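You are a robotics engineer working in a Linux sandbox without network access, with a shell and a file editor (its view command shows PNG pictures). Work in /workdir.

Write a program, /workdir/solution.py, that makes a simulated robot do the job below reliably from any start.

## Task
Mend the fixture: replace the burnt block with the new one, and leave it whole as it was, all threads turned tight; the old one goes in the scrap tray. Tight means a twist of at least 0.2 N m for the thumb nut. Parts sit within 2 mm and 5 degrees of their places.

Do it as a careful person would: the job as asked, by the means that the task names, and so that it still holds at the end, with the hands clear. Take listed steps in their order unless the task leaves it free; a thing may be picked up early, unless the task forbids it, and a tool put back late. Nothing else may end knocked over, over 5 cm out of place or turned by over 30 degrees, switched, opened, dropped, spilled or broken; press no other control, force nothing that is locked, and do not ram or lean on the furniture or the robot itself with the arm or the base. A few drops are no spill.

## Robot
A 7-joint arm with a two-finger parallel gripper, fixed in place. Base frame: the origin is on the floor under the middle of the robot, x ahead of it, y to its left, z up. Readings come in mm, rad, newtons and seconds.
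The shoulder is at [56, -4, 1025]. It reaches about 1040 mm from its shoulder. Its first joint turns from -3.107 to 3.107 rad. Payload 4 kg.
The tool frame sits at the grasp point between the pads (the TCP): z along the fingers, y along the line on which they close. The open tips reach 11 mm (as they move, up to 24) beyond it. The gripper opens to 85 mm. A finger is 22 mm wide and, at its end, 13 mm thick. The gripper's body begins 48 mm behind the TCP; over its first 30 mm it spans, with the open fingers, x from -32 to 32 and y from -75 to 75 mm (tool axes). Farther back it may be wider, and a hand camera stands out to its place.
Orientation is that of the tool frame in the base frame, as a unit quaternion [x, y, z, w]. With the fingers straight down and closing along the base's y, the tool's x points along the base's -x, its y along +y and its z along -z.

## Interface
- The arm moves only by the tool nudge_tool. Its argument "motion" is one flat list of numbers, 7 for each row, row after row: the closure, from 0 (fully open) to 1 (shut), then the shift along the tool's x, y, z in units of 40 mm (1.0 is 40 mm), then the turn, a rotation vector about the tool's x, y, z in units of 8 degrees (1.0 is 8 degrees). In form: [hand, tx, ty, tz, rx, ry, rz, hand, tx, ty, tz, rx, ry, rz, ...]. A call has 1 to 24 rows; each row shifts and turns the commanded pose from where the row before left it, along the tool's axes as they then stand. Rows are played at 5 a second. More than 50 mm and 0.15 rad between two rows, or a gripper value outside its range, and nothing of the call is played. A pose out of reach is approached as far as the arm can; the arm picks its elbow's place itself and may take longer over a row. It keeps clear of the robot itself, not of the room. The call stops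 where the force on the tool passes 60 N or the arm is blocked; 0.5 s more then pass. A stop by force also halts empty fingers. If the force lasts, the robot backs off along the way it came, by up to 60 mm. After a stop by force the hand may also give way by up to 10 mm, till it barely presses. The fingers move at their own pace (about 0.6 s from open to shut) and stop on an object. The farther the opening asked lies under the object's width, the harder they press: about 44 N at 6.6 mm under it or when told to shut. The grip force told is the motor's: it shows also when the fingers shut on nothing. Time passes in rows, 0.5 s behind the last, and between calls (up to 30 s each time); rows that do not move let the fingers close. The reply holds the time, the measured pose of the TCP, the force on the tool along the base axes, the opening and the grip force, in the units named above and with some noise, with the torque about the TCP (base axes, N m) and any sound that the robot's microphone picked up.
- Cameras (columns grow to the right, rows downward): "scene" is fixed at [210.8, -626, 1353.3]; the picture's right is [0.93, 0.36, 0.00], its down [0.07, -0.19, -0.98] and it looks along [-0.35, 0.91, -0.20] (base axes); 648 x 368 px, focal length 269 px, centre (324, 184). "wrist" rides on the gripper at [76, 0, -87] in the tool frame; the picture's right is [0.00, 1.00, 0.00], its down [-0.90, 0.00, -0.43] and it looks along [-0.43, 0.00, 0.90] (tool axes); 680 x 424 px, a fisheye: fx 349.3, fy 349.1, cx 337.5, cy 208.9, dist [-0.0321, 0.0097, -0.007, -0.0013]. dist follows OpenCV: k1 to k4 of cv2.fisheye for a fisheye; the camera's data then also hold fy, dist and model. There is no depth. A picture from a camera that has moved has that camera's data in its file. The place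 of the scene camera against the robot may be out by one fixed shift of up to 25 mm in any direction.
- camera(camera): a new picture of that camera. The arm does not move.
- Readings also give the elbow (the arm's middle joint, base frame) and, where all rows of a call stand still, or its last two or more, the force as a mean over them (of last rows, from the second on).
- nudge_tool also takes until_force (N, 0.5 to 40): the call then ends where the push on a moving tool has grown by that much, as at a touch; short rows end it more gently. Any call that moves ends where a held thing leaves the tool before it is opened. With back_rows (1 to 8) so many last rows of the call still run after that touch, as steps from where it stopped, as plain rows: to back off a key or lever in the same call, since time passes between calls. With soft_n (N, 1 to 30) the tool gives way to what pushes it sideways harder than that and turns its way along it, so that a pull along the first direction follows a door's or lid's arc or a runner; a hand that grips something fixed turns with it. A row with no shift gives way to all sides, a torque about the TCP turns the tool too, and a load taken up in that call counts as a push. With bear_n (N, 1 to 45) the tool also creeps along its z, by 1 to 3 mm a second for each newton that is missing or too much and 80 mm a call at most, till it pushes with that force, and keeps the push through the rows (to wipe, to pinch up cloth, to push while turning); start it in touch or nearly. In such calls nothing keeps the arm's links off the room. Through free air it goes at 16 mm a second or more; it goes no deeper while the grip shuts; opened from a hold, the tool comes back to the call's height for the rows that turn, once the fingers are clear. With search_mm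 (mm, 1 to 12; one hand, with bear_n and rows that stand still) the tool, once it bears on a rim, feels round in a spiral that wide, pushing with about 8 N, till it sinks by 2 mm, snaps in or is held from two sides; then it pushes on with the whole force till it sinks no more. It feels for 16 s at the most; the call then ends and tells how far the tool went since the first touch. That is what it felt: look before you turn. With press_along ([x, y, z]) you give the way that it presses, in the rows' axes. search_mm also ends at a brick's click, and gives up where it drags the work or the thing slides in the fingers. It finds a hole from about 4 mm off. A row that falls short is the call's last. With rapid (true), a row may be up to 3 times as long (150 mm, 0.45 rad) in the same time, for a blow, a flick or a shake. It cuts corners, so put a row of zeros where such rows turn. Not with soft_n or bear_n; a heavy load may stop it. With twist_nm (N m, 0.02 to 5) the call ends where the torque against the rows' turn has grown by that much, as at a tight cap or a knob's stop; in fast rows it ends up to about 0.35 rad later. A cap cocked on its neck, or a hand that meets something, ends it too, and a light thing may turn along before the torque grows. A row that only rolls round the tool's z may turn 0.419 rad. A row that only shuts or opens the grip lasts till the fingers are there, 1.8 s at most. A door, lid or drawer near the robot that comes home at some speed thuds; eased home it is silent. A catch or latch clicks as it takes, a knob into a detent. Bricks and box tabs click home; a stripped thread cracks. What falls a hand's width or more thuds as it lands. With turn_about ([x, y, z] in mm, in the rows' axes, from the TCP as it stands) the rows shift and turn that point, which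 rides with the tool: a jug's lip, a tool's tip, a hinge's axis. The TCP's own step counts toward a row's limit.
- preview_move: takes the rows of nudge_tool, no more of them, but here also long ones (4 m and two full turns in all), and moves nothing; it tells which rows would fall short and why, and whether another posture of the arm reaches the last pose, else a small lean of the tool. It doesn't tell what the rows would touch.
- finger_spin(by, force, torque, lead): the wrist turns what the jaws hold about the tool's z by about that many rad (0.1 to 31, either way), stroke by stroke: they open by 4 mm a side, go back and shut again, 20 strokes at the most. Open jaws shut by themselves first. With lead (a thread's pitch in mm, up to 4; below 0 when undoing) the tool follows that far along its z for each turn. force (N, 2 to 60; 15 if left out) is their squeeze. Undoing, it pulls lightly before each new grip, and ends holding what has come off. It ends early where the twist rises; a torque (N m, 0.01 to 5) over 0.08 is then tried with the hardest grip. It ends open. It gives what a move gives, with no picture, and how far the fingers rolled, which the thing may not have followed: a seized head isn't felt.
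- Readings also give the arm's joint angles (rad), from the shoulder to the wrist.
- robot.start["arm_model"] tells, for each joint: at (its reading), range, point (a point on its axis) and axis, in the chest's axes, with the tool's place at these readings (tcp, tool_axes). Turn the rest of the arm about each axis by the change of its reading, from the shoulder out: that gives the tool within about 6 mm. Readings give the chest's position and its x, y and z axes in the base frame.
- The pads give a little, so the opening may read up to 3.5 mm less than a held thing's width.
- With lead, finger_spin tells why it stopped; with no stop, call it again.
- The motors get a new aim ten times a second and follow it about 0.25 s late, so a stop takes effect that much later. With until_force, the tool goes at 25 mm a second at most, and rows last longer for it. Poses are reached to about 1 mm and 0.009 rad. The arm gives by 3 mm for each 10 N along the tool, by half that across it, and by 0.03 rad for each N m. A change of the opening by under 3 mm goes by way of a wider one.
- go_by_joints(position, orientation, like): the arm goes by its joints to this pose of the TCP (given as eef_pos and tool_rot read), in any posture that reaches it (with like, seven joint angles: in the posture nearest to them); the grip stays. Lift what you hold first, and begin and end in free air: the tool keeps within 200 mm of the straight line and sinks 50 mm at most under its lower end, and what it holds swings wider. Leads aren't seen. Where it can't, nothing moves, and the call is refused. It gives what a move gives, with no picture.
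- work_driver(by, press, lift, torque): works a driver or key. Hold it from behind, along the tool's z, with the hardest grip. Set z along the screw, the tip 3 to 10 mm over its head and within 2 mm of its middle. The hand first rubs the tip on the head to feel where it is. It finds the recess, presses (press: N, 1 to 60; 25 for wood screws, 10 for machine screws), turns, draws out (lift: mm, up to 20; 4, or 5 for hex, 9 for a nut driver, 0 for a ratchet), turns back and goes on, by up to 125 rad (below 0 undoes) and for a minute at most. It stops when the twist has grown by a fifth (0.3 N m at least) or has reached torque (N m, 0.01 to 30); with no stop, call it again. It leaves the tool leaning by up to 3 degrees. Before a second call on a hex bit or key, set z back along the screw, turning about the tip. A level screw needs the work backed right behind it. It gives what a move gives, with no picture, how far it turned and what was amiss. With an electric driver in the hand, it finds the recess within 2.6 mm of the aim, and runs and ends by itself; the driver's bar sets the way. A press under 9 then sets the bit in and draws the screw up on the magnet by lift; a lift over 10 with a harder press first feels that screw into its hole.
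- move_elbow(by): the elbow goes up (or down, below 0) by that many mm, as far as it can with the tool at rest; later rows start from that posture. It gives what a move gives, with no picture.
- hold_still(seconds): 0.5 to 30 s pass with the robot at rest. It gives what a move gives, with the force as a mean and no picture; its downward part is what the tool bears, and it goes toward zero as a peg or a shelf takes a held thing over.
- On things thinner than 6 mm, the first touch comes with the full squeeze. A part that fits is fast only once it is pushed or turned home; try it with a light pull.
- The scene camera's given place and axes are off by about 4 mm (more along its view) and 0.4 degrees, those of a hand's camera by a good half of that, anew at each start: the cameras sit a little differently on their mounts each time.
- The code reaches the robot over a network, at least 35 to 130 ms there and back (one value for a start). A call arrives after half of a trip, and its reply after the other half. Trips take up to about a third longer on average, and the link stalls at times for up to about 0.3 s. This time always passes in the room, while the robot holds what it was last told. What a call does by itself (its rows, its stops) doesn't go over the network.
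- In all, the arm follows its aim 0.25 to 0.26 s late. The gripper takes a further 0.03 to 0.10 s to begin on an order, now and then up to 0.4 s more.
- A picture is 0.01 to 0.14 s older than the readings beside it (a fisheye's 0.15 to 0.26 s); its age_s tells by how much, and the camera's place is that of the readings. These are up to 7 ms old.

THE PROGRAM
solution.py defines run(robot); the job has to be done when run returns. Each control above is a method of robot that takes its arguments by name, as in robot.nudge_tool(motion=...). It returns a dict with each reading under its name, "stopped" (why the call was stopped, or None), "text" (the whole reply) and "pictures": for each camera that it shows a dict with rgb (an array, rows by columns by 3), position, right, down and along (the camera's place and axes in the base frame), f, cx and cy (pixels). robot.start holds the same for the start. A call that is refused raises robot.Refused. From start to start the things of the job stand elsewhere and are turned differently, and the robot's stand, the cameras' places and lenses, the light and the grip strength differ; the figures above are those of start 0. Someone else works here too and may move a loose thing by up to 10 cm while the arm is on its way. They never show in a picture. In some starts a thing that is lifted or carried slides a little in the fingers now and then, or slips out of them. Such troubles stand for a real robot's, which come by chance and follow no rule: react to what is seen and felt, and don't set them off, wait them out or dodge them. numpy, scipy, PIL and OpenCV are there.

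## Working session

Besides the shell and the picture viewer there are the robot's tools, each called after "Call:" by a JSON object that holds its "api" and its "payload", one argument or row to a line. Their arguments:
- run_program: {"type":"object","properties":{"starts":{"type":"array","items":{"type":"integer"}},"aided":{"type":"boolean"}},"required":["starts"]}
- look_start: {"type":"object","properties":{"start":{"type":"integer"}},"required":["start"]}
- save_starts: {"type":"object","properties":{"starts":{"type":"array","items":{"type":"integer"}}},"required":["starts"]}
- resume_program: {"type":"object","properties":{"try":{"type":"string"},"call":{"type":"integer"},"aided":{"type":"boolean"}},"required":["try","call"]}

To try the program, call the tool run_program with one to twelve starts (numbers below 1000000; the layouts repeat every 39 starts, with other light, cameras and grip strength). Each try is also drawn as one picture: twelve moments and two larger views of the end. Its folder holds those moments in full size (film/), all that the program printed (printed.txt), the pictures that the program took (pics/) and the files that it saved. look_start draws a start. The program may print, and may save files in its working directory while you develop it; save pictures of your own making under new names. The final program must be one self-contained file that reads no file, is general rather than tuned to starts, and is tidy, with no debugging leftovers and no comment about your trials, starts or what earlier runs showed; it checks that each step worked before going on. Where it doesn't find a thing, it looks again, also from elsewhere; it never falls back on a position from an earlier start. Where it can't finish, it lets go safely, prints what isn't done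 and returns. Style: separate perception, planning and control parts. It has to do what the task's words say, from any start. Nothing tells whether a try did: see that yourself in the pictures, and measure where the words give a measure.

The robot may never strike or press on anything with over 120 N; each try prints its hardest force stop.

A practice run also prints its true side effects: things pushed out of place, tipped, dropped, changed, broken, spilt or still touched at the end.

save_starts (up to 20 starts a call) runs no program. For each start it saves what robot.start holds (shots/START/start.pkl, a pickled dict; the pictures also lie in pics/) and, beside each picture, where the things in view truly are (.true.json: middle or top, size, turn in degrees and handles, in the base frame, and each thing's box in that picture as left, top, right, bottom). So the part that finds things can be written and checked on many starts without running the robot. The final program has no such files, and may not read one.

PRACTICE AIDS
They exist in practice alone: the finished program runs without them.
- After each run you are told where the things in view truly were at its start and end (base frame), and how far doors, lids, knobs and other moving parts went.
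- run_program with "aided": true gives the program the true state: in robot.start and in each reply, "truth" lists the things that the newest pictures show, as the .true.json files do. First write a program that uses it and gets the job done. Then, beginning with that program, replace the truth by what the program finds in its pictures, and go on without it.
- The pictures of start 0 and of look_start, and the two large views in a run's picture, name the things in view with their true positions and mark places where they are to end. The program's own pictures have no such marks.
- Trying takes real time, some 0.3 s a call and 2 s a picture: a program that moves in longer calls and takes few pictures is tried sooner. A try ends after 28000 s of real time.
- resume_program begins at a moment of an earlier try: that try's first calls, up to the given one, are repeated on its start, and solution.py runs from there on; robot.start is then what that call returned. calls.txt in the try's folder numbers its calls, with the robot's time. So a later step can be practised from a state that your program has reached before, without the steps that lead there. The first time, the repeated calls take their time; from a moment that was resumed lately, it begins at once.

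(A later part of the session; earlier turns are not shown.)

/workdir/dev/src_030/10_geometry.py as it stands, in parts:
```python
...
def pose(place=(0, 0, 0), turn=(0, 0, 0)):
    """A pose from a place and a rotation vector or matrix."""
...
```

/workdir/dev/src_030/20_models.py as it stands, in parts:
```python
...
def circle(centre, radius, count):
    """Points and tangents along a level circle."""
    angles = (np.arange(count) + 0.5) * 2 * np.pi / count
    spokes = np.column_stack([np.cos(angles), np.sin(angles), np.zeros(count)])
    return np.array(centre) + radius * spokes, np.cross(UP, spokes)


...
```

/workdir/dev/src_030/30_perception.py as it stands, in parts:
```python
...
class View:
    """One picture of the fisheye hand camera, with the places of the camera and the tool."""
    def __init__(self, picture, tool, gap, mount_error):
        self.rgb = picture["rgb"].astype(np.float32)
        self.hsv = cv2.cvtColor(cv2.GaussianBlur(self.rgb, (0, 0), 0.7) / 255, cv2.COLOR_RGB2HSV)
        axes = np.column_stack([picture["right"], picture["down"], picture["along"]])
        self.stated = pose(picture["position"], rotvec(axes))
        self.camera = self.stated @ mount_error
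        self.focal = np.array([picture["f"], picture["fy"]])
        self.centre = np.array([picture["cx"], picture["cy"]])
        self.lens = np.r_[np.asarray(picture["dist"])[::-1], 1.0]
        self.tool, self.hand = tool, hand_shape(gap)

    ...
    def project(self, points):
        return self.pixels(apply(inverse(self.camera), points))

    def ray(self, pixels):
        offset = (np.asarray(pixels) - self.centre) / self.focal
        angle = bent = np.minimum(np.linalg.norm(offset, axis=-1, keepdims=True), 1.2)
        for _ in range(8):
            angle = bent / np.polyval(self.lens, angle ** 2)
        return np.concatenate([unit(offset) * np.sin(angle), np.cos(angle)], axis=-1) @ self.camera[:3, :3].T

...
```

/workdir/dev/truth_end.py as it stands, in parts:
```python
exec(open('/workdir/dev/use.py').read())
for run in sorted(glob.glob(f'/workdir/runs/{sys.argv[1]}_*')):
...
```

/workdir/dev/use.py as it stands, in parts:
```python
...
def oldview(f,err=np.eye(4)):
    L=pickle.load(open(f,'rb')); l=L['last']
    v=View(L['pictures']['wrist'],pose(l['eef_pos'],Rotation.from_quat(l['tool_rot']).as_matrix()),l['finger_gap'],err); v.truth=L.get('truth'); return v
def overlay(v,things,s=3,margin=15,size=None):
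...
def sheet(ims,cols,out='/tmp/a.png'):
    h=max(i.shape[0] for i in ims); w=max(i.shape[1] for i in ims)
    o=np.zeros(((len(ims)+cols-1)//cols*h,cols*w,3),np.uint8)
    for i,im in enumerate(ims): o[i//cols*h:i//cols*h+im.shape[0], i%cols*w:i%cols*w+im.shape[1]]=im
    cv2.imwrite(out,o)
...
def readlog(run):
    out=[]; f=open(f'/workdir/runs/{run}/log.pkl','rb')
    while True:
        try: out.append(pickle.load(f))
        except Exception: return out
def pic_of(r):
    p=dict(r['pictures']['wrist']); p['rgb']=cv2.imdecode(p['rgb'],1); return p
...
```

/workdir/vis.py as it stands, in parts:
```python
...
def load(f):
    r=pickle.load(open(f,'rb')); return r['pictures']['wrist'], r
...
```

```bash
cd /workdir && cat > /tmp/a.py <<'E'
exec(open('dev/use.py').read())
import os
seen={}
for d in sorted(glob.glob('runs/*/log.pkl')):
    run=d.split('/')[1]; st=int(run.split('start')[1])
    seen[st]=run
ims=[]
for st,run in sorted(seen.items()):
    f=open(f'runs/{run}/log.pkl','rb'); n,k,r=pickle.load(f)
    im=cv2.imdecode(r['pictures']['wrist']['rgb'],1)[...,::-1]; im=cv2.resize(im,(272,170),interpolation=cv2.INTER_AREA).copy()
    cv2.putText(im,str(st),(4,16),0,0.55,(255,255,0),2); ims.append(im)
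print(len(ims)); sheet(ims,6)
E
python3 /tmp/a.py; grep -B3 -A3 "robot's body" runs/013_start42/notes.txt | cut -c1-250
```

```text
39
[0] STEP find the fixture, the new block and the tray 0.00
[7] KEYS {'out of reach, approached as far as the arm can': "row 6 (row 6: the arm would meet the robot's body; short by 21.0 mm and 0.052 rad)"}
[37] calibrated 0.99 [312.76 497.29 784.56] -44.85 [ 2.25 -2.4   0.37] [-0.09  0.09 -0.  ]
[37] spot new block [(0.2, '(8.1,73.7,-0.0 yaw 170.0 tilt 0.0)'), (0.97, '(197.6,67.1,-35.0 yaw -154.8 tilt 0.0)'), (0.48, '(183.8,60.4,-35.0 yaw -153.2 tilt 0.0)'), (0.52, '(211.8,73.8,-35.0 yaw -155.0 tilt 0.0)')]
[37] STEP take off the left thumb nut 40.50
```

View /tmp/a.png

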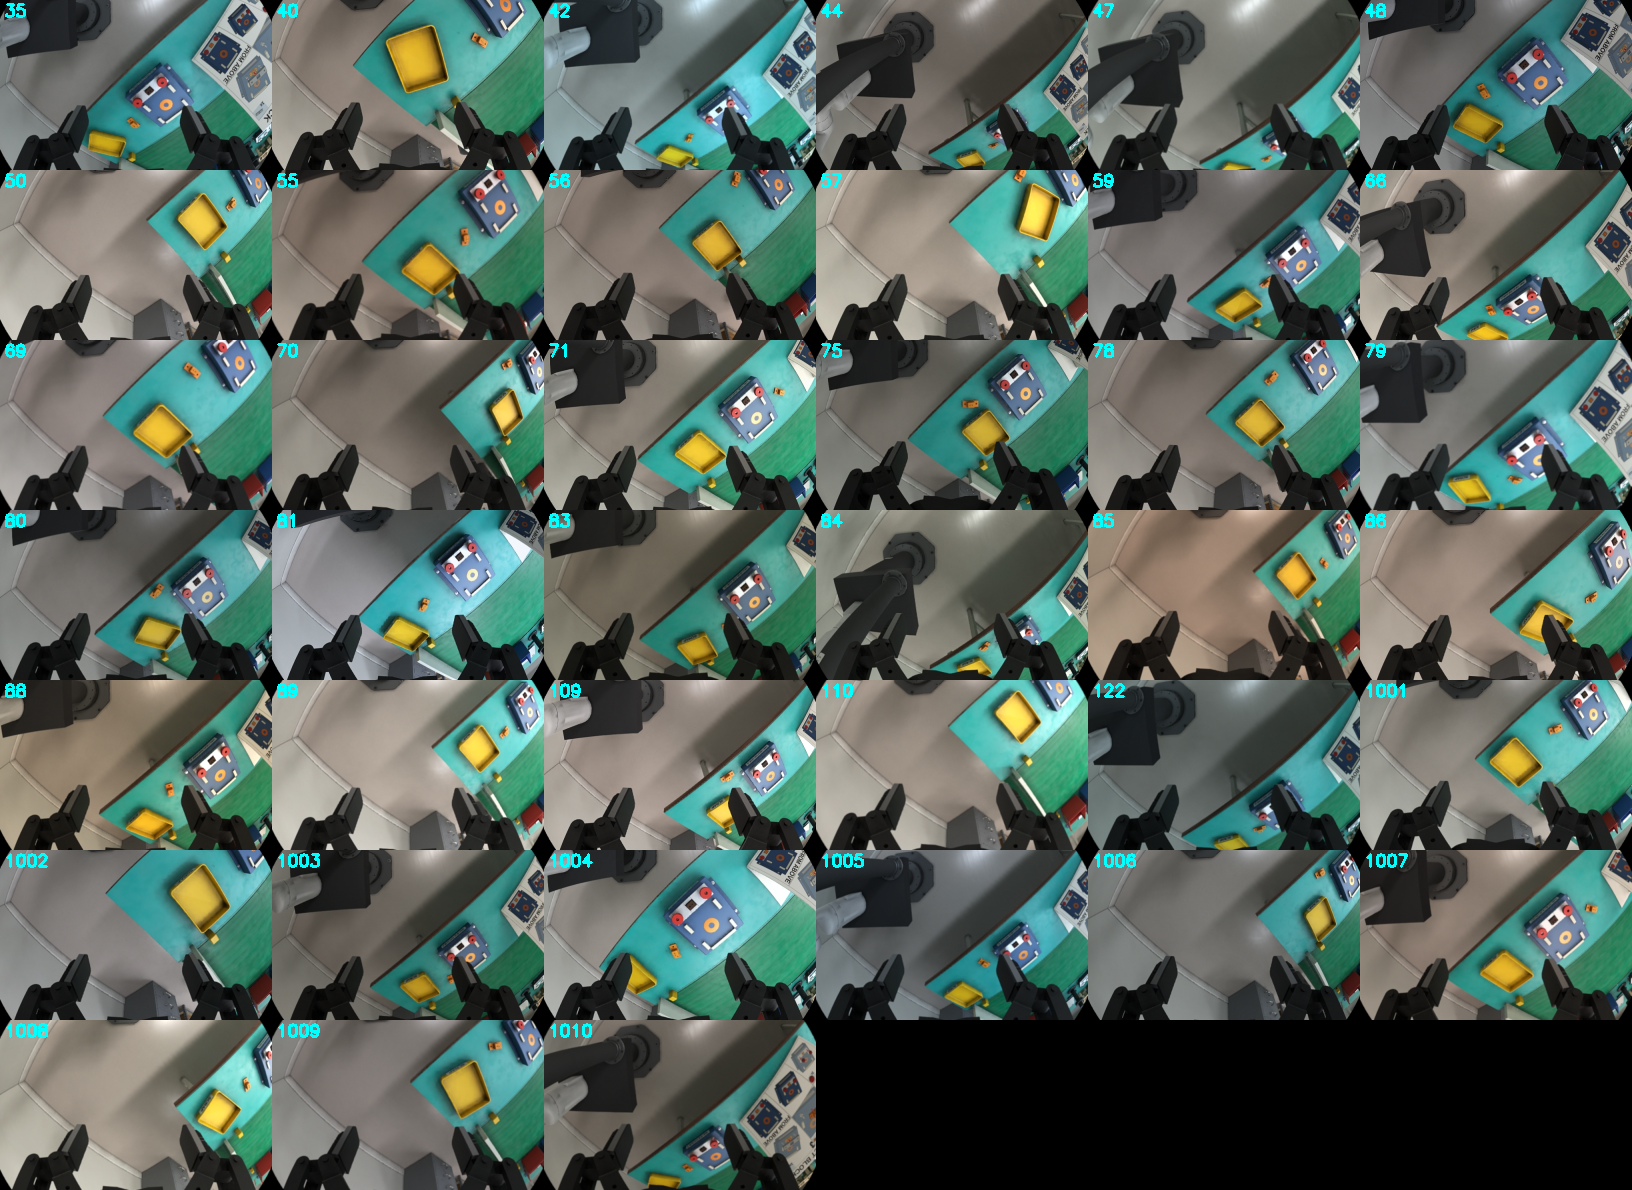

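```bash
cd /workdir && cat > /tmp/a.py <<'E'
exec(open('dev/use.py').read())
seen={}
for d in sorted(glob.glob('runs/*/log.pkl')):
    run=d.split('/')[1]; st=int(run.split('start')[1])
    if run[:3] in('013','017','022','031') : seen[st]=run
M=np.array([-50,182.])
def seg(a,b):
    t=np.clip((M-a)@(b-a)/((b-a)@(b-a)),0,1); return np.linalg.norm(a+t*(b-a)-M)
for st,run in sorted(seen.items()):
    L=[r for n,k,r in readlog(run) if 'elbow' in r]
    e=np.array([r['elbow'] for r in L]); p=np.array([r['eef_pos'] for r in L]); q=np.array([r['joint angles'] for r in L])
    d=np.array([min(seg(np.array([60,0.]),a[:2]),seg(a[:2],b[:2])) for a,b in zip(e,p)])
    az=np.degrees(np.arctan2(p[:,1],p[:,0]-60))
    print(st,'start',p[0].round(),'az %.0f r %.0f'%(az[0],np.hypot(p[0,0]-60,p[0,1])),'q',q[0],'| dmin %.0f at %d'%(d.min(),d.argmin()),e[d.argmin()].round(),'azmax %.0f'%az.max(),'j3',q[:,2].min(),q[:,2].max(), 'j3 end', q[-1,2])
E
python3 /tmp/a.py
```

```text
35 start [ 166.  421. 1064.] az 76 r 434 q [ 1.33  0.3   0.01  1.44 -0.    1.4   1.82] | dmin 41 at 157 [ -66.  348. 1227.] azmax 76 j3 -1.279 1.269 j3 end -0.204
40 start [ 422.  331. 1015.] az 42 r 490 q [ 0.72  0.46 -0.04  1.36  0.02  1.32  2.39] | dmin 50 at 38 [ -52.  358. 1216.] azmax 79 j3 -1.33 1.222 j3 end -0.009
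42 start [ 113.  359. 1087.] az 82 r 363 q [ 1.41  0.12 -0.01  1.59  0.    1.42  1.72] | dmin 56 at 5 [  69.  -51. 1439.] azmax 105 j3 -1.314 1.278 j3 end -0.33
44 start [ -50.  373. 1120.] az 106 r 389 q [ 1.32  0.24 -0.7   1.41  0.15  1.55  1.13] | dmin 86 at 0 [  91.   91. 1432.] azmax 106 j3 -1.279 1.133 j3 end -0.169
47 start [ -46.  373. 1050.] az 106 r 388 q [ 1.33  0.26 -0.66  1.6   0.16  1.33  1.13] | dmin 87 at 0 [  88.   99. 1433.] azmax 106 j3 -1.312 1.204 j3 end 0.529
48 start [ 241.  388. 1064.] az 65 r 428 q [ 1.1   0.29 -0.04  1.46  0.01  1.4   2.  ] | dmin 34 at 259 [ -90.  370. 1163.] azmax 70 j3 -1.229 1.597 j3 end 0.531
50 start [ 482.  250. 1076.] az 31 r 491 q [ 0.3   0.47 -0.39  1.19  0.17  1.51  2.47] | dmin 107 at 368 [  53.  387. 1189.] azmax 78 j3 -1.133 1.089 j3 end -0.101
55 start [ 327.  324. 1040.] az 50 r 419 q [ 0.87  0.28 -0.01  1.55  0.    1.31  2.26] | dmin 51 at 35 [ -53.  360. 1218.] azmax 79 j3 -1.361 1.223 j3 end -0.929
56 start [ 340.  245. 1111.] az 41 r 373 q [ 0.55  0.15 -0.2   1.49  0.03  1.5   2.4 ] | dmin 23 at 59 [ -95.  334. 1229.] azmax 86 j3 -1.337 1.215 j3 end -1.199
57 start [ 449.  114. 1037.] az 16 r 406 q [-0.45  0.44 -1.09  1.58  0.4   1.37  2.46] | dmin 35 at 291 [ -72.  331. 1248.] azmax 77 j3 -1.302 1.232 j3 end -1.086
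59 start [ 160.  431. 1059.] az 77 r 443 q [ 1.28  0.33 -0.09  1.42  0.03  1.4   1.77] | dmin 108 at 338 [  56.  385. 1195.] azmax 78 j3 -1.208 1.059 j3 end -0.953
66 start [ -20.  460. 1014.] az 100 r 466 q [ 1.64  0.41 -0.14  1.45  0.06  1.29  1.35] | dmin 54 at 54 [ -45.  356. 1224.] azmax 100 j3 -1.337 1.222 j3 end -0.934
69 start [ 380.  344. 1046.] az 47 r 470 q [ 0.83  0.39  0.02  1.36 -0.01  1.38  2.33] | dmin 77 at 59 [  -6.  383. 1189.] azmax 80 j3 -1.316 1.183 j3 end -1.066
70 start [ 425.  175. 1072.] az 26 r 405 q [ 0.02  0.28 -0.57  1.5   0.15  1.41  2.55] | dmin 107 at 110 [  55.  387. 1192.] azmax 78 j3 -1.218 1.07 j3 end -0.932
71 start [ 117.  416. 1067.] az 82 r 420 q [ 1.39  0.27 -0.06  1.48  0.02  1.4   1.69] | dmin 51 at 293 [ -54.  368. 1191.] azmax 87 j3 -1.274 1.155 j3 end -1.196
75 start [ 190.  414. 1097.] az 73 r 433 q [ 1.3   0.29  0.05  1.35 -0.01  1.5   1.89] | dmin 50 at 334 [ -51.  354. 1221.] azmax 86 j3 -1.274 1.141 j3 end -1.131
78 start [ 427.  171. 1115.] az 25 r 405 q [ 0.    0.27 -0.59  1.38  0.15  1.54  2.56] | dmin 69 at 240 [ -17.  351. 1247.] azmax 70 j3 -1.271 1.216 j3 end -1.148
79 start [  68.  455. 1012.] az 89 r 455 q [ 1.52  0.38 -0.05  1.5   0.02  1.26  1.58] | dmin 51 at 271 [ -52.  359. 1214.] azmax 89 j3 -1.393 1.206 j3 end -0.99
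80 start [ 254.  383. 1080.] az 63 r 430 q [ 1.06  0.28 -0.05  1.41  0.01  1.45  2.03] | dmin 109 at 49 [  57.  387. 1195.] azmax 70 j3 -1.225 1.145 j3 end -0.997
81 start [ 325.  342. 1099.] az 52 r 432 q [ 0.93  0.28  0.02  1.35 -0.01  1.51  2.24] | dmin 74 at 26 [ -10.  372. 1209.] azmax 67 j3 -1.206 1.299 j3 end -1.052
83 start [ 208.  410. 1058.] az 70 r 436 q [ 1.19  0.31 -0.04  1.45  0.01  1.39  1.91] | dmin 104 at 40 [  46.  392. 1183.] azmax 74 j3 -1.274 1.133 j3 end -0.948
84 start [-131.  353. 1051.] az 118 r 401 q [ 1.21  0.69 -1.56  1.55  0.69  1.58  0.38] | dmin 51 at 299 [ -53.  360. 1212.] azmax 118 j3 -1.897 1.18 j3 end -1.115
85 start [ 430.  105. 1120.] az 16 r 384 q [-0.58  0.4  -1.28  1.41  0.38  1.61  2.48] | dmin 76 at 265 [  -7.  377. 1195.] azmax 76 j3 -1.281 1.166 j3 end -1.028
86 start [ 376.  265. 1011.] az 40 r 412 q [ 0.52  0.29 -0.23  1.64  0.07  1.22  2.38] | dmin 107 at 312 [  54.  390. 1185.] azmax 74 j3 -1.325 1.154 j3 end -1.028
88 start [ 177.  424. 1032.] az 75 r 440 q [ 1.27  0.33 -0.04  1.5   0.01  1.31  1.83] | dmin 103 at 244 [  47.  363. 1241.] azmax 78 j3 -1.117 1.068 j3 end -0.972
89 start [ 416.  195. 1117.] az 29 r 406 q [ 0.12  0.26 -0.51  1.36  0.13  1.55  2.52] | dmin 107 at 83 [  54.  385. 1198.] azmax 77 j3 -1.229 1.052 j3 end -0.976
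109 start [ 144.  348. 1086.] az 76 r 358 q [ 1.32  0.11 -0.02  1.61  0.    1.42  1.81] | dmin 108 at 51 [  55.  398. 1160.] azmax 78 j3 -1.18 1.072 j3 end -0.962
110 start [ 380.  258. 1121.] az 39 r 412 q [ 0.64  0.23 -0.04  1.35  0.01  1.56  2.46] | dmin 49 at 91 [ -56.  362. 1211.] azmax 87 j3 -1.37 1.169 j3 end -1.091
122 start [  56.  444. 1026.] az 90 r 444 q [ 1.57  0.34 -0.01  1.5   0.    1.29  1.56] | dmin 107 at 45 [  54.  389. 1180.] azmax 90 j3 -1.29 1.089 j3 end -0.885
1001 start [ 338.  248. 1105.] az 42 r 373 q [ 0.57  0.15 -0.18  1.51  0.03  1.48  2.39] | dmin 14 at 110 [ -93.  295. 1282.] azmax 79 j3 -1.511 1.588 j3 end -1.129
1002 start [ 480.  254. 1011.] az 31 r 491 q [ 0.27  0.5  -0.45  1.36  0.22  1.33  2.42] | dmin 48 at 214 [ -56.  357. 1214.] azmax 79 j3 -1.431 1.47 j3 end -1.288
1003 start [ 127.  354. 1095.] az 79 r 360 q [ 1.38  0.12 -0.    1.58  0.    1.45  1.76] | dmin 66 at 313 [  -6.  288. 1323.] azmax 79 j3 -1.274 1.333 j3 end -1.087
1004 start [ 234.  396. 1045.] az 66 r 432 q [ 1.15  0.3  -0.01  1.5   0.    1.34  1.99] | dmin 43 at 51 [ -57.  331. 1257.] azmax 72 j3 -1.614 1.52 j3 end -1.187
1005 start [  49.  373. 1115.] az 92 r 373 q [ 1.58  0.14 -0.02  1.48  0.    1.52  1.54] | dmin 71 at 182 [ -20.  389. 1166.] azmax 92 j3 -1.292 1.325 j3 end 0.056
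1006 start [ 428.  169. 1104.] az 25 r 405 q [ 0.04  0.26 -0.52  1.41  0.13  1.51  2.59] | dmin 69 at 414 [ -24.  382. 1181.] azmax 78 j3 -1.264 1.077 j3 end -0.979
1007 start [  96.  450. 1047.] az 85 r 451 q [ 1.46  0.35 -0.04  1.43  0.02  1.36  1.64] | dmin 110 at 13 [  54.  131. 1421.] azmax 85 j3 -0.052 0.243 j3 end 0.243
1008 start [ 451.   88. 1037.] az 13 r 401 q [-0.54  0.44 -1.12  1.59  0.4   1.37  2.52] | dmin 107 at 43 [  55.  386. 1193.] azmax 70 j3 -1.361 1.379 j3 end -1.049
1009 start [ 488.  238. 1052.] az 29 r 490 q [ 0.39  0.45 -0.19  1.27  0.09  1.43  2.57] | dmin 67 at 145 [ -24.  373. 1197.] azmax 74 j3 -1.314 1.396 j3 end -0.874
1010 start [   8.  376. 1062.] az 98 r 380 q [ 1.7   0.17 -0.01  1.61  0.    1.36  1.44] | dmin 59 at 83 [ -36.  357. 1224.] azmax 98 j3 -1.405 1.405 j3 end -0.937
```

```bash
cd /workdir && cat > /tmp/a.py <<'E'
exec(open('dev/use.py').read())
def sv(st):
    run=sorted(glob.glob(f'runs/*_start{st}/log.pkl'))[-1]; n,k,r=pickle.load(open(run,'rb'))
    return View(pic_of(r),pose(r['eef_pos'],Rotation.from_quat(r['tool_rot']).as_matrix()),85,np.eye(4))
D={44:(192,112),47:(167,112),84:(192,182),66:(105,112),1010:(177,87),1007:(116,22)}
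A=np.zeros((3,3)); b=np.zeros(3); V={s:sv(s) for s in D}
for s,p in D.items():
    v=V[s]; d=v.ray(np.array(p,float)); M=np.eye(3)-np.outer(d,d); A+=M; b+=M@v.camera[:3,3]
P=np.linalg.solve(A,b); print(P)
ims=[]
for s,p in D.items():
    v=V[s]; print(s,v.project(P[None])[0],p); im=v.rgb[...,::-1].astype(np.uint8).copy(); im=cv2.convertScaleAbs(im,alpha=1.8)
    for z in range(0,500,25):
        q=v.project((P+[0,0,z])[None])[0]; cv2.circle(im,tuple(q.astype(int).tolist()),2,(0,255,0),-1)
    ims.append(im)
sheet(ims,2)
L=readlog('013_start42')
for i,(n,k,r) in enumerate(L[:14]):
    print(i,n,len(k.get('motion',[]))//7, r.get('eef_pos'), r.get('elbow'), r.get('joint angles'), [v for kk,v in r.items() if 'out of' in kk])
E
python3 /tmp/a.py
```

```text
[-53.09 161.22 726.99]
44 [192.79 112.3 ] (192, 112)
47 [172.8  119.83] (167, 112)
84 [193.55 180.87] (192, 182)
66 [103.28 111.85] (105, 112)
1010 [170.29  77.67] (177, 87)
1007 [116.27  24.52] (116, 22)
0 start 0 [112.6, 359.0, 1086.7] [72.8, 49.7, 1441.5] [1.412, 0.124, -0.01, 1.593, 0.002, 1.424, 1.719] []
1 hold_still 0 [112.6, 359.0, 1086.7] [72.8, 49.7, 1441.5] [1.412, 0.124, -0.01, 1.593, 0.002, 1.424, 1.719] []
2 camera 0 None None None []
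3 nudge_tool 1 [112.8, 359.4, 1100.5] [70.5, 50.2, 1443.7] [1.408, 0.12, -0.014, 1.555, 0.002, 1.466, 1.717] []
4 nudge_tool 10 [149.5, 419.1, 1099.0] [60.7, -40.1, 1446.0] [1.421, -0.094, 0.059, 1.929, 0.007, 0.749, -0.002] []
5 hold_still 0 [149.6, 419.1, 1099.8] [58.1, -42.0, 1446.2] [1.421, -0.094, 0.059, 1.927, 0.007, 0.749, -0.002] []
6 camera 0 None None None []
7 nudge_tool 7 [-49.8, 401.3, 1099.8] [69.2, -51.4, 1439.4] [1.672, -0.12, -0.145, 1.948, -0.031, 0.756, 0.026] ["row 6 (row 6: the arm would meet the robot's body; short by 21.0 mm and 0.052 rad)"]
8 hold_still 0 [-49.4, 401.3, 1100.0] [69.2, -51.4, 1439.4] [1.672, -0.122, -0.143, 1.948, -0.033, 0.756, 0.028] []
9 camera 0 None None None []
10 nudge_tool 11 [363.1, 307.0, 1098.6] [48.5, -40.9, 1440.9] [1.194, -0.101, 0.368, 1.932, 0.066, 0.749, -0.061] []
11 nudge_tool 1 [374.1, 294.1, 1101.1] [51.1, -42.0, 1443.1] [1.171, -0.108, 0.377, 1.929, 0.084, 0.756, -0.079] []
12 hold_still 0 [374.0, 294.4, 1100.7] [51.2, -38.6, 1443.1] [1.171, -0.106, 0.375, 1.929, 0.086, 0.756, -0.08] []
13 camera 0 None None None []
```

View /tmp/a.png

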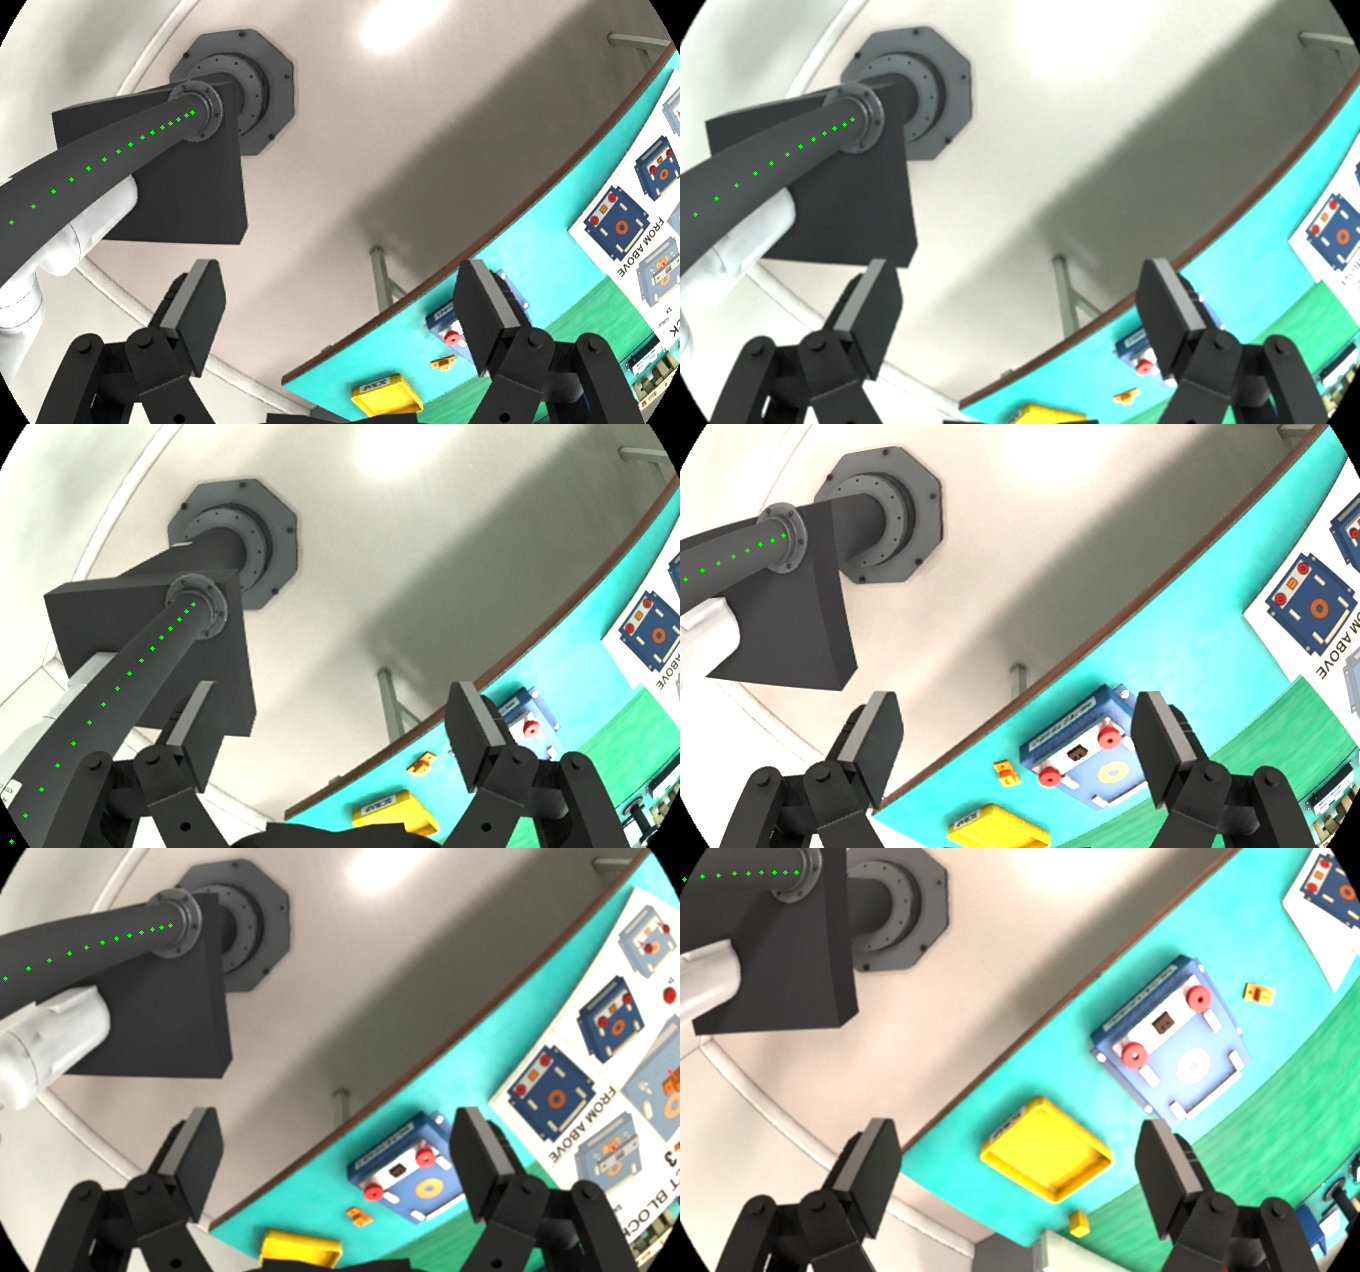

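```bash
cd /workdir && cat > /tmp/a.py <<'E'
exec(open('dev/use.py').read())
seen={}
for d in sorted(glob.glob('runs/*/log.pkl')):
    run=d.split('/')[1]; st=int(run.split('start')[1]); seen[st]=run
ims=[]
for st,run in sorted(seen.items()):
    n,k,r=pickle.load(open(f'runs/{run}/log.pkl','rb')); p=r['pictures']['scene']
    im=cv2.imdecode(p['rgb'],1)[...,::-1].copy(); R=np.array([p['right'],p['down'],p['along']])
    for z in range(730,1900,60):
        c=R@(np.array([-53,161,z])-p['position'])
        if c[2]>50: cv2.circle(im,(int(p['cx']+p['f']*c[0]/c[2]),int(p['cy']+p['f']*c[1]/c[2])),3,(0,0,255) if z in(1030,1450) else (0,255,0),-1)
    im=cv2.resize(im,(324,184),interpolation=cv2.INTER_AREA).copy()
    cv2.putText(im,str(st),(4,16),0,0.55,(255,255,0),2); ims.append(im)
sheet(ims,5)
E
python3 /tmp/a.py
```

```text
(no output)
```

View /tmp/a.png

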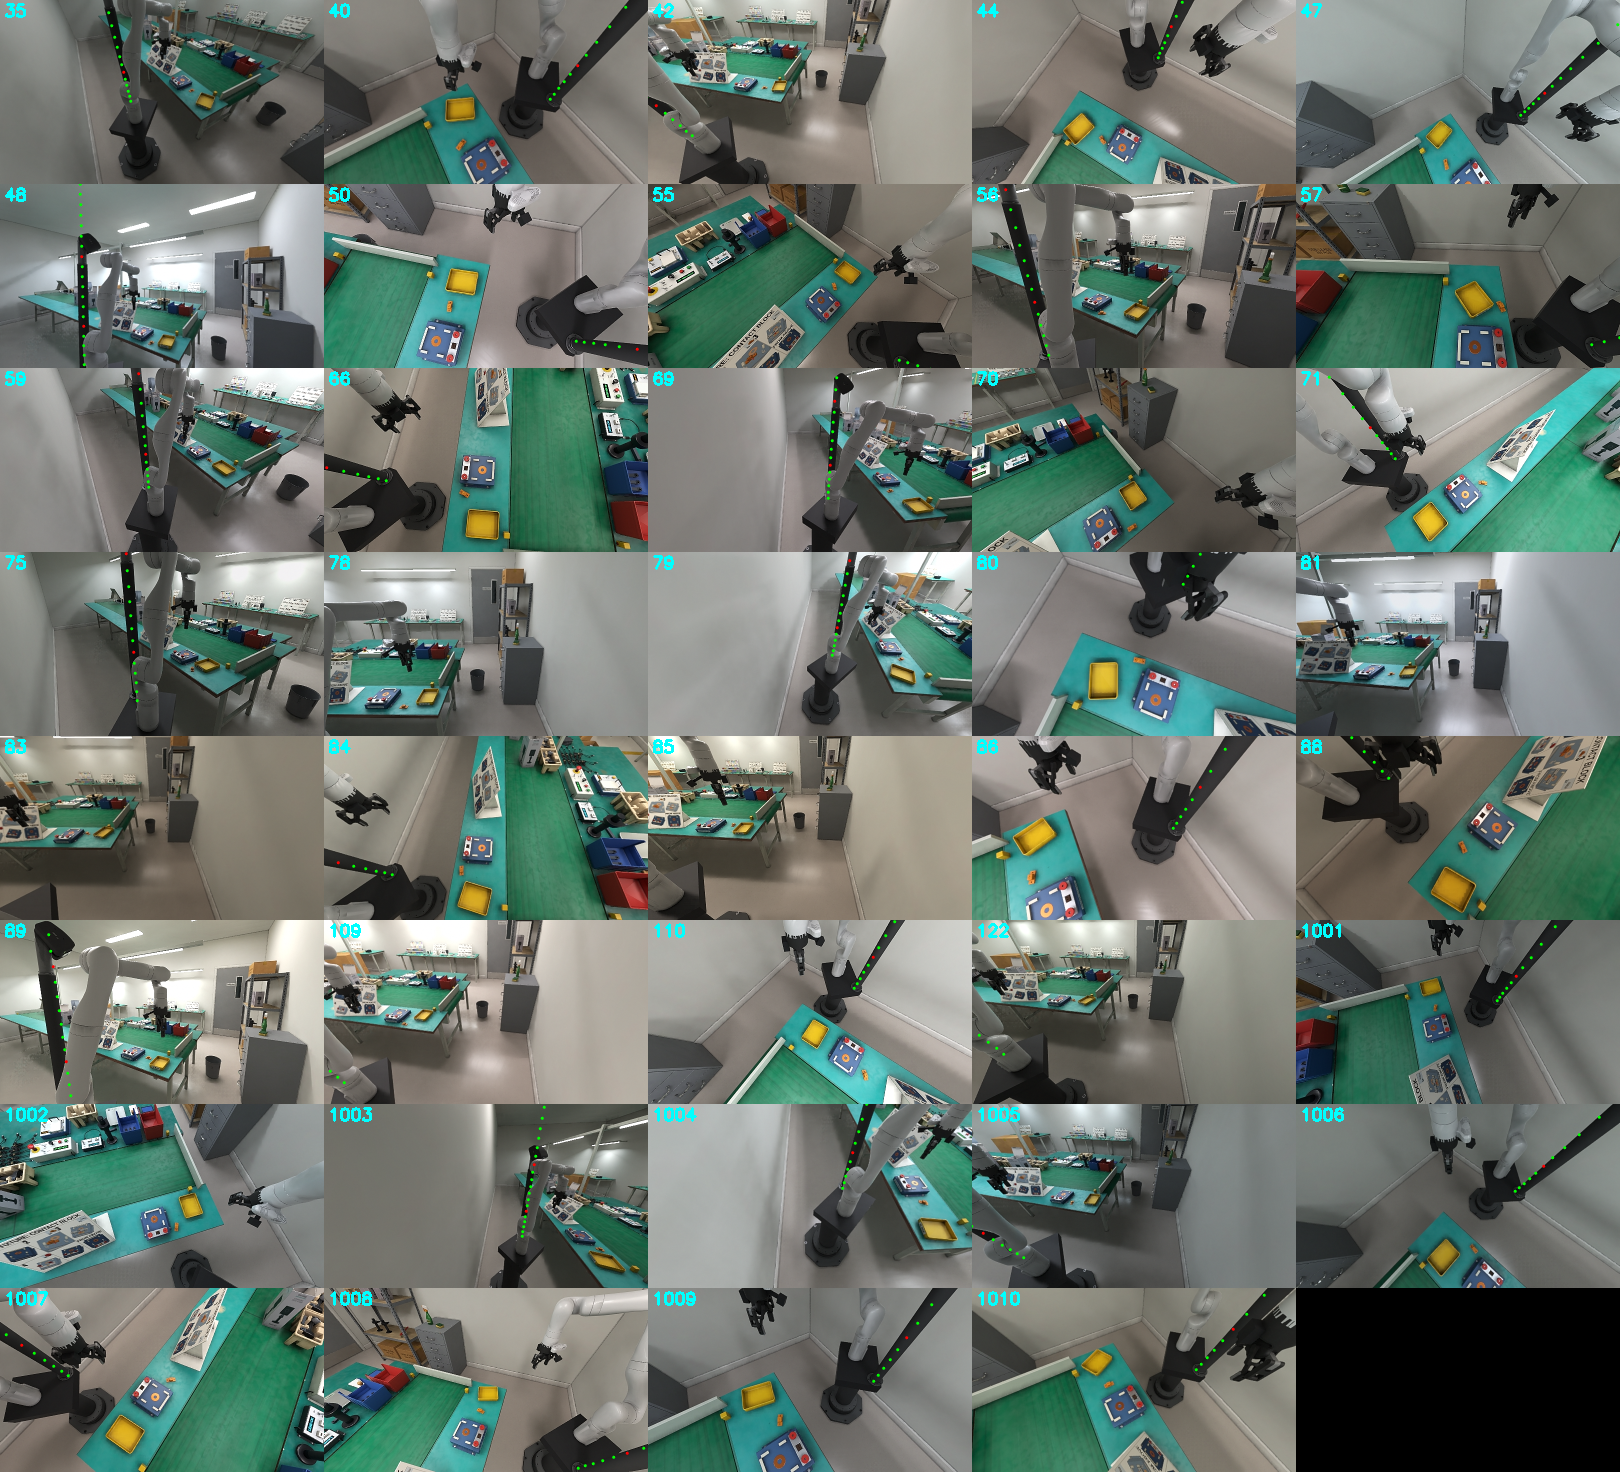

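```bash
cd /workdir && cat > /tmp/a.py <<'E'
exec(open('dev/use.py').read())
M=np.array([-53,161.])
def seg(a,b):
    t=np.clip((M-a)@(b-a)/((b-a)@(b-a)),0,1); return np.linalg.norm(a+t*(b-a)-M)
L=readlog('022_start110')
for i,(n,k,r) in enumerate(L[:150]):
    if 'elbow' in r and n!='hold_still':
        e=np.array(r['elbow']); p=np.array(r['eef_pos'])
        print(i,n[:5],len(k.get('motion',[]))//7,p.round(),e.round(),np.array(r['joint angles']),'d %.0f'%seg(np.array([60,0.]),e[:2]))
E
python3 /tmp/a.py | cut -c1-130 | head -100
```

```text
0 start 0 [ 380.  258. 1121.] [ 140.   53. 1432.] [ 0.64  0.23 -0.04  1.35  0.01  1.56  2.46] d 197
3 nudge 13 [ 206.  407. 1122.] [  92.  -49. 1442.] [ 2.02 -0.15  0.69  1.87  0.18  0.84 -0.16] d 197
6 nudge 1 [ 192.  430. 1120.] [  82.  -32. 1444.] [ 2.04 -0.1   0.7   1.85  0.12  0.81 -0.11] d 197
9 nudge 7 [163. 609. 956.] [  72.  310. 1305.] [ 1.55  0.83  0.36  0.91 -0.26  1.44  0.14] d 119
12 nudge 8 [166. 644. 872.] [  19.  369. 1222.] [ 1.71  1.07  0.9   0.87 -0.77  1.46 -1.58] d 94
16 nudge 6 [171. 640. 876.] [ 185.  330. 1248.] [ 1.22  1.01 -0.5   0.85  0.43  1.35 -0.2 ] d 163
19 nudge 4 [160. 581. 867.] [ 197.  222. 1356.] [ 1.04  0.68 -0.56  1.75  0.84  0.47 -0.71] d 181
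23 nudge 9 [203. 628. 866.] [ 360.  272. 1139.] [ 0.76  1.31 -1.37  0.94  0.84  1.38  1.17] d 195
26 nudge 4 [177. 640. 874.] [ 251.  337. 1187.] [ 1.07  1.19 -1.15  0.82  1.02  1.56  0.99] d 178
29 nudge 12 [104. 638. 843.] [ -32.  360. 1219.] [ 1.84  1.07  0.91  1.   -0.79  1.36 -1.96] d 70
30 nudge 2 [103. 637. 844.] [ -27.  361. 1219.] [ 1.84  1.08  0.9   1.   -0.79  1.37 -1.95] d 72
31 nudge 5 [102. 635. 827.] [ -36.  362. 1214.] [ 1.84  1.09  0.89  1.02 -0.79  1.34 -1.94] d 68
32 nudge 2 [103. 636. 826.] [ -35.  362. 1218.] [ 1.85  1.09  0.9   1.03 -0.79  1.33 -1.95] d 68
33 nudge 2 [103. 637. 826.] [ -33.  365. 1214.] [ 1.84  1.09  0.9   1.02 -0.79  1.33 -1.95] d 70
34 nudge 1 [103. 637. 826.] [ -33.  365. 1214.] [ 1.84  1.09  0.9   1.02 -0.79  1.33 -1.95] d 70
35 nudge 12 [105. 637. 827.] [ 219.  350. 1198.] [ 1.16  1.16 -0.97  0.98  0.89  1.36  1.92] d 169
36 nudge 14 [104. 636. 827.] [ -52.  369. 1190.] [ 1.9   1.15  1.09  1.03 -0.96  1.42 -1.88] d 61
37 nudge 1 [104. 636. 828.] [ -52.  369. 1190.] [ 1.9   1.15  1.09  1.03 -0.96  1.41 -1.88] d 61
38 nudge 12 [104. 636. 828.] [ 220.  348. 1201.] [ 1.17  1.16 -0.97  0.98  0.89  1.36  1.91] d 170
39 nudge 14 [104. 636. 829.] [ -50.  368. 1195.] [ 1.88  1.14  1.04  1.02 -0.92  1.41 -1.9 ] d 62
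40 nudge 2 [103. 636. 828.] [ -50.  368. 1195.] [ 1.88  1.14  1.04  1.02 -0.92  1.4  -1.9 ] d 62
41 nudge 1 [104. 636. 827.] [ -52.  367. 1198.] [ 1.89  1.14  1.04  1.03 -0.92  1.4  -1.89] d 61
42 nudge 12 [104. 636. 828.] [ 229.  350. 1185.] [ 1.15  1.19 -1.06  0.98  0.97  1.4   1.89] d 172
43 nudge 14 [103. 636. 830.] [ -42.  364. 1206.] [ 1.87  1.11  0.98  1.02 -0.86  1.37 -1.92] d 65
44 nudge 2 [103. 637. 827.] [ -45.  367. 1206.] [ 1.87  1.11  0.97  1.02 -0.86  1.36 -1.92] d 64
45 nudge 1 [103. 637. 827.] [ -45.  367. 1206.] [ 1.87  1.11  0.97  1.02 -0.86  1.36 -1.92] d 64
46 nudge 12 [105. 636. 828.] [ 214.  349. 1203.] [ 1.17  1.15 -0.93  0.98  0.85  1.35  1.94] d 168
47 nudge 14 [103. 636. 829.] [ -51.  367. 1200.] [ 1.88  1.13  1.04  1.03 -0.92  1.4  -1.9 ] d 62
48 nudge 2 [104. 636. 829.] [ -50.  369. 1200.] [ 1.88  1.13  1.04  1.03 -0.92  1.4  -1.89] d 62
49 nudge 2 [103. 637. 828.] [ -48.  365. 1196.] [ 1.88  1.14  1.04  1.01 -0.91  1.41 -1.9 ] d 63
50 nudge 2 [103. 637. 828.] [ -48.  365. 1196.] [ 1.88  1.14  1.04  1.01 -0.91  1.41 -1.9 ] d 63
51 nudge 2 [103. 636. 829.] [ -52.  366. 1199.] [ 1.88  1.13  1.04  1.03 -0.92  1.4  -1.9 ] d 61
52 nudge 1 [103. 636. 829.] [ -52.  366. 1199.] [ 1.88  1.13  1.04  1.03 -0.92  1.4  -1.9 ] d 61
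53 nudge 12 [105. 636. 830.] [ 215.  349. 1208.] [ 1.18  1.14 -0.92  0.99  0.84  1.33  1.93] d 169
54 nudge 14 [102. 637. 830.] [ -52.  366. 1200.] [ 1.89  1.13  1.04  1.03 -0.92  1.4  -1.89] d 61
55 nudge 2 [104. 636. 830.] [ -52.  366. 1200.] [ 1.88  1.13  1.04  1.03 -0.92  1.39 -1.89] d 61
56 nudge 2 [103. 636. 830.] [ -48.  370. 1198.] [ 1.88  1.14  1.04  1.01 -0.92  1.41 -1.9 ] d 63
57 nudge 1 [103. 636. 830.] [ -48.  370. 1198.] [ 1.88  1.14  1.04  1.01 -0.92  1.41 -1.9 ] d 63
58 nudge 12 [104. 636. 830.] [ 226.  350. 1192.] [ 1.15  1.18 -1.04  0.97  0.95  1.4   1.9 ] d 171
59 nudge 14 [103. 636. 830.] [ -41.  365. 1207.] [ 1.86  1.11  0.96  1.02 -0.84  1.37 -1.93] d 66
60 nudge 2 [103. 636. 830.] [ -41.  365. 1207.] [ 1.86  1.11  0.96  1.02 -0.84  1.37 -1.92] d 66
61 nudge 1 [104. 636. 830.] [ -41.  365. 1207.] [ 1.86  1.11  0.96  1.02 -0.84  1.37 -1.92] d 66
62 nudge 12 [104. 636. 831.] [ 215.  349. 1200.] [ 1.17  1.16 -0.96  0.96  0.87  1.37  1.94] d 169
63 nudge 14 [103. 637. 832.] [ -47.  368. 1201.] [ 1.88  1.13  1.03  1.02 -0.91  1.4  -1.9 ] d 64
64 nudge 1 [103. 637. 832.] [ -47.  368. 1201.] [ 1.88  1.13  1.03  1.02 -0.91  1.4  -1.9 ] d 64
65 nudge 12 [105. 637. 833.] [ 223.  348. 1190.] [ 1.15  1.18 -1.03  0.96  0.94  1.4   1.9 ] d 171
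66 nudge 14 [104. 637. 833.] [ -43.  366. 1205.] [ 1.87  1.12  0.99  1.01 -0.87  1.39 -1.92] d 65
67 nudge 2 [103. 636. 832.] [ -44.  364. 1203.] [ 1.87  1.11  0.99  1.02 -0.87  1.38 -1.91] d 64
68 nudge 1 [103. 636. 832.] [ -44.  364. 1203.] [ 1.87  1.11  0.99  1.02 -0.87  1.38 -1.91] d 64
69 nudge 12 [104. 636. 834.] [ 221.  353. 1191.] [ 1.16  1.18 -1.03  0.97  0.94  1.4   1.9 ] d 170
70 nudge 5 [104. 636. 837.] [ 219.  351. 1193.] [ 1.16  1.17 -1.03  0.96  0.93  1.41  1.91] d 169
71 nudge 1 [104. 637. 850.] [ 222.  347. 1202.] [ 1.16  1.16 -1.04  0.95  0.92  1.43  1.92] d 170
72 nudge 4 [172. 693. 848.] [ 193.  381. 1149.] [ 1.25  1.29 -0.97  0.46  0.92  1.58  2.06] d 160
73 nudge 1 [175. 693. 828.] [ 200.  378. 1141.] [ 1.23  1.3  -0.96  0.51  0.92  1.53  2.03] d 162
76 nudge 5 [176. 692. 816.] [ 203.  381. 1133.] [ 1.23  1.32 -0.96  0.5   0.91  1.53  2.05] d 162
77 nudge 7 [176. 692. 816.] [ 203.  381. 1133.] [ 1.23  1.32 -0.96  0.5   0.91  1.53  2.05] d 162
80 nudge 1 [176. 693. 816.] [ 203.  381. 1133.] [ 1.23  1.32 -0.96  0.5   0.91  1.53  2.05] d 162
81 nudge 2 [178. 692. 844.] [ 199.  381. 1143.] [ 1.24  1.29 -0.96  0.45  0.9   1.58  2.08] d 161
84 nudge 16 [166. 572. 844.] [  41.  322. 1296.] [ 1.65  0.86  0.52  1.28 -0.43  1.11 -2.06] d 103
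85 nudge 2 [168. 572. 845.] [  41.  322. 1296.] [ 1.65  0.86  0.52  1.28 -0.43  1.11 -2.06] d 103
86 nudge 5 [167. 571. 826.] [  42.  326. 1288.] [ 1.64  0.89  0.51  1.3  -0.44  1.07 -2.05] d 104
87 nudge 2 [168. 572. 826.] [  42.  326. 1288.] [ 1.64  0.89  0.51  1.29 -0.44  1.07 -2.05] d 104
88 nudge 2 [168. 571. 825.] [  42.  326. 1288.] [ 1.64  0.89  0.51  1.3  -0.44  1.07 -2.05] d 104
89 nudge 1 [169. 571. 826.] [  43.  326. 1288.] [ 1.64  0.89  0.51  1.3  -0.44  1.07 -2.05] d 104
90 nudge 12 [169. 571. 826.] [ 307.  294. 1196.] [ 0.9   1.16 -1.19  1.27  1.06  1.36  1.72] d 190
91 nudge 14 [169. 571. 826.] [ -28.  348. 1244.] [ 1.84  1.01  0.98  1.32 -0.85  1.24 -1.8 ] d 70
92 nudge 2 [169. 571. 827.] [ -27.  352. 1242.] [ 1.84  1.02  0.98  1.31 -0.84  1.25 -1.8 ] d 71
93 nudge 1 [169. 571. 827.] [ -27.  352. 1242.] [ 1.84  1.02  0.98  1.31 -0.84  1.25 -1.8 ] d 71
94 nudge 12 [169. 571. 828.] [ 292.  290. 1215.] [ 0.93  1.11 -1.07  1.26  0.95  1.3   1.76] d 189
95 nudge 14 [168. 572. 828.] [ -50.  359. 1213.] [ 1.89  1.09  1.16  1.3  -0.98  1.35 -1.74] d 61
96 nudge 2 [169. 571. 829.] [ -51.  360. 1214.] [ 1.9   1.09  1.16  1.31 -0.99  1.34 -1.72] d 60
97 nudge 2 [168. 571. 826.] [ -54.  361. 1217.] [ 1.9   1.09  1.15  1.32 -0.99  1.33 -1.73] d 59
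98 nudge 1 [168. 571. 827.] [ -50.  358. 1213.] [ 1.9   1.09  1.15  1.32 -0.99  1.33 -1.73] d 61
99 nudge 12 [170. 571. 827.] [ 296.  292. 1212.] [ 0.91  1.12 -1.1   1.26  0.99  1.31  1.75] d 189
100 nudge 14 [168. 571. 828.] [ -39.  351. 1230.] [ 1.87  1.05  1.07  1.32 -0.92  1.28 -1.76] d 65
101 nudge 1 [169. 571. 828.] [ -39.  351. 1230.] [ 1.87  1.05  1.07  1.32 -0.91  1.28 -1.76] d 65
102 nudge 12 [170. 571. 829.] [ 276.  292. 1240.] [ 0.95  1.05 -0.95  1.26  0.85  1.23  1.82] d 187
103 nudge 14 [168. 572. 828.] [ -56.  362. 1211.] [ 1.9   1.1   1.17  1.31 -1.    1.35 -1.73] d 59
104 nudge 2 [168. 571. 830.] [ -51.  360. 1211.] [ 1.9   1.09  1.17  1.3  -0.99  1.36 -1.73] d 60
105 nudge 2 [168. 571. 830.] [ -54.  359. 1215.] [ 1.9   1.09  1.17  1.32 -0.99  1.34 -1.72] d 59
106 nudge 1 [168. 571. 829.] [ -54.  359. 1215.] [ 1.9   1.09  1.17  1.32 -0.99  1.34 -1.72] d 59
107 nudge 12 [170. 571. 830.] [ 290.  290. 1221.] [ 0.92  1.1  -1.07  1.26  0.95  1.29  1.76] d 189
108 nudge 14 [169. 571. 830.] [ -26.  349. 1245.] [ 1.83  1.    0.96  1.31 -0.83  1.24 -1.81] d 71
109 nudge 2 [168. 571. 830.] [ -26.  349. 1245.] [ 1.83  1.    0.96  1.31 -0.83  1.24 -1.81] d 71
110 nudge 1 [168. 572. 830.] [ -26.  345. 1247.] [ 1.84  1.    0.97  1.31 -0.82  1.23 -1.82] d 71
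111 nudge 12 [170. 571. 831.] [ 299.  294. 1206.] [ 0.91  1.14 -1.15  1.26  1.02  1.34  1.74] d 189
112 nudge 14 [168. 571. 831.] [ -42.  355. 1228.] [ 1.88  1.05  1.08  1.31 -0.92  1.3  -1.76] d 64
113 nudge 1 [168. 571. 831.] [ -42.  352. 1228.] [ 1.87  1.05  1.08  1.31 -0.92  1.3  -1.76] d 64
114 nudge 12 [170. 571. 831.] [ 305.  291. 1205.] [ 0.9   1.14 -1.15  1.25  1.02  1.35  1.74] d 190
115 nudge 14 [167. 571. 832.] [ -43.  353. 1233.] [ 1.88  1.05  1.09  1.31 -0.93  1.3  -1.76] d 63
116 nudge 2 [168. 571. 831.] [ -42.  355. 1227.] [ 1.87  1.06  1.09  1.3  -0.92  1.31 -1.77] d 64
117 nudge 1 [168. 571. 831.] [ -42.  355. 1227.] [ 1.87  1.06  1.09  1.3  -0.92  1.31 -1.77] d 64
118 nudge 12 [169. 571. 832.] [ 271.  291. 1240.] [ 0.96  1.05 -0.95  1.26  0.84  1.24  1.83] d 186
119 nudge 14 [168. 572. 833.] [ -50.  354. 1215.] [ 1.89  1.08  1.15  1.31 -0.97  1.34 -1.74] d 60
120 nudge 2 [168. 571. 832.] [ -48.  357. 1222.] [ 1.89  1.08  1.15  1.31 -0.97  1.34 -1.74] d 61
121 nudge 2 [168. 572. 832.] [ -50.  360. 1218.] [ 1.89  1.08  1.15  1.31 -0.97  1.34 -1.74] d 61
122 nudge 2 [169. 571. 832.] [ -49.  356. 1222.] [ 1.89  1.08  1.15  1.31 -0.97  1.34 -1.73] d 61
123 nudge 2 [168. 571. 832.] [ -49.  356. 1222.] [ 1.89  1.08  1.15  1.31 -0.97  1.34 -1.74] d 61
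124 nudge 1 [168. 571. 832.] [ -49.  356. 1222.] [ 1.89  1.08  1.15  1.31 -0.97  1.34 -1.74] d 61
125 nudge 12 [170. 572. 834.] [ 278.  291. 1238.] [ 0.95  1.04 -0.95  1.25  0.84  1.24  1.83] d 187
```

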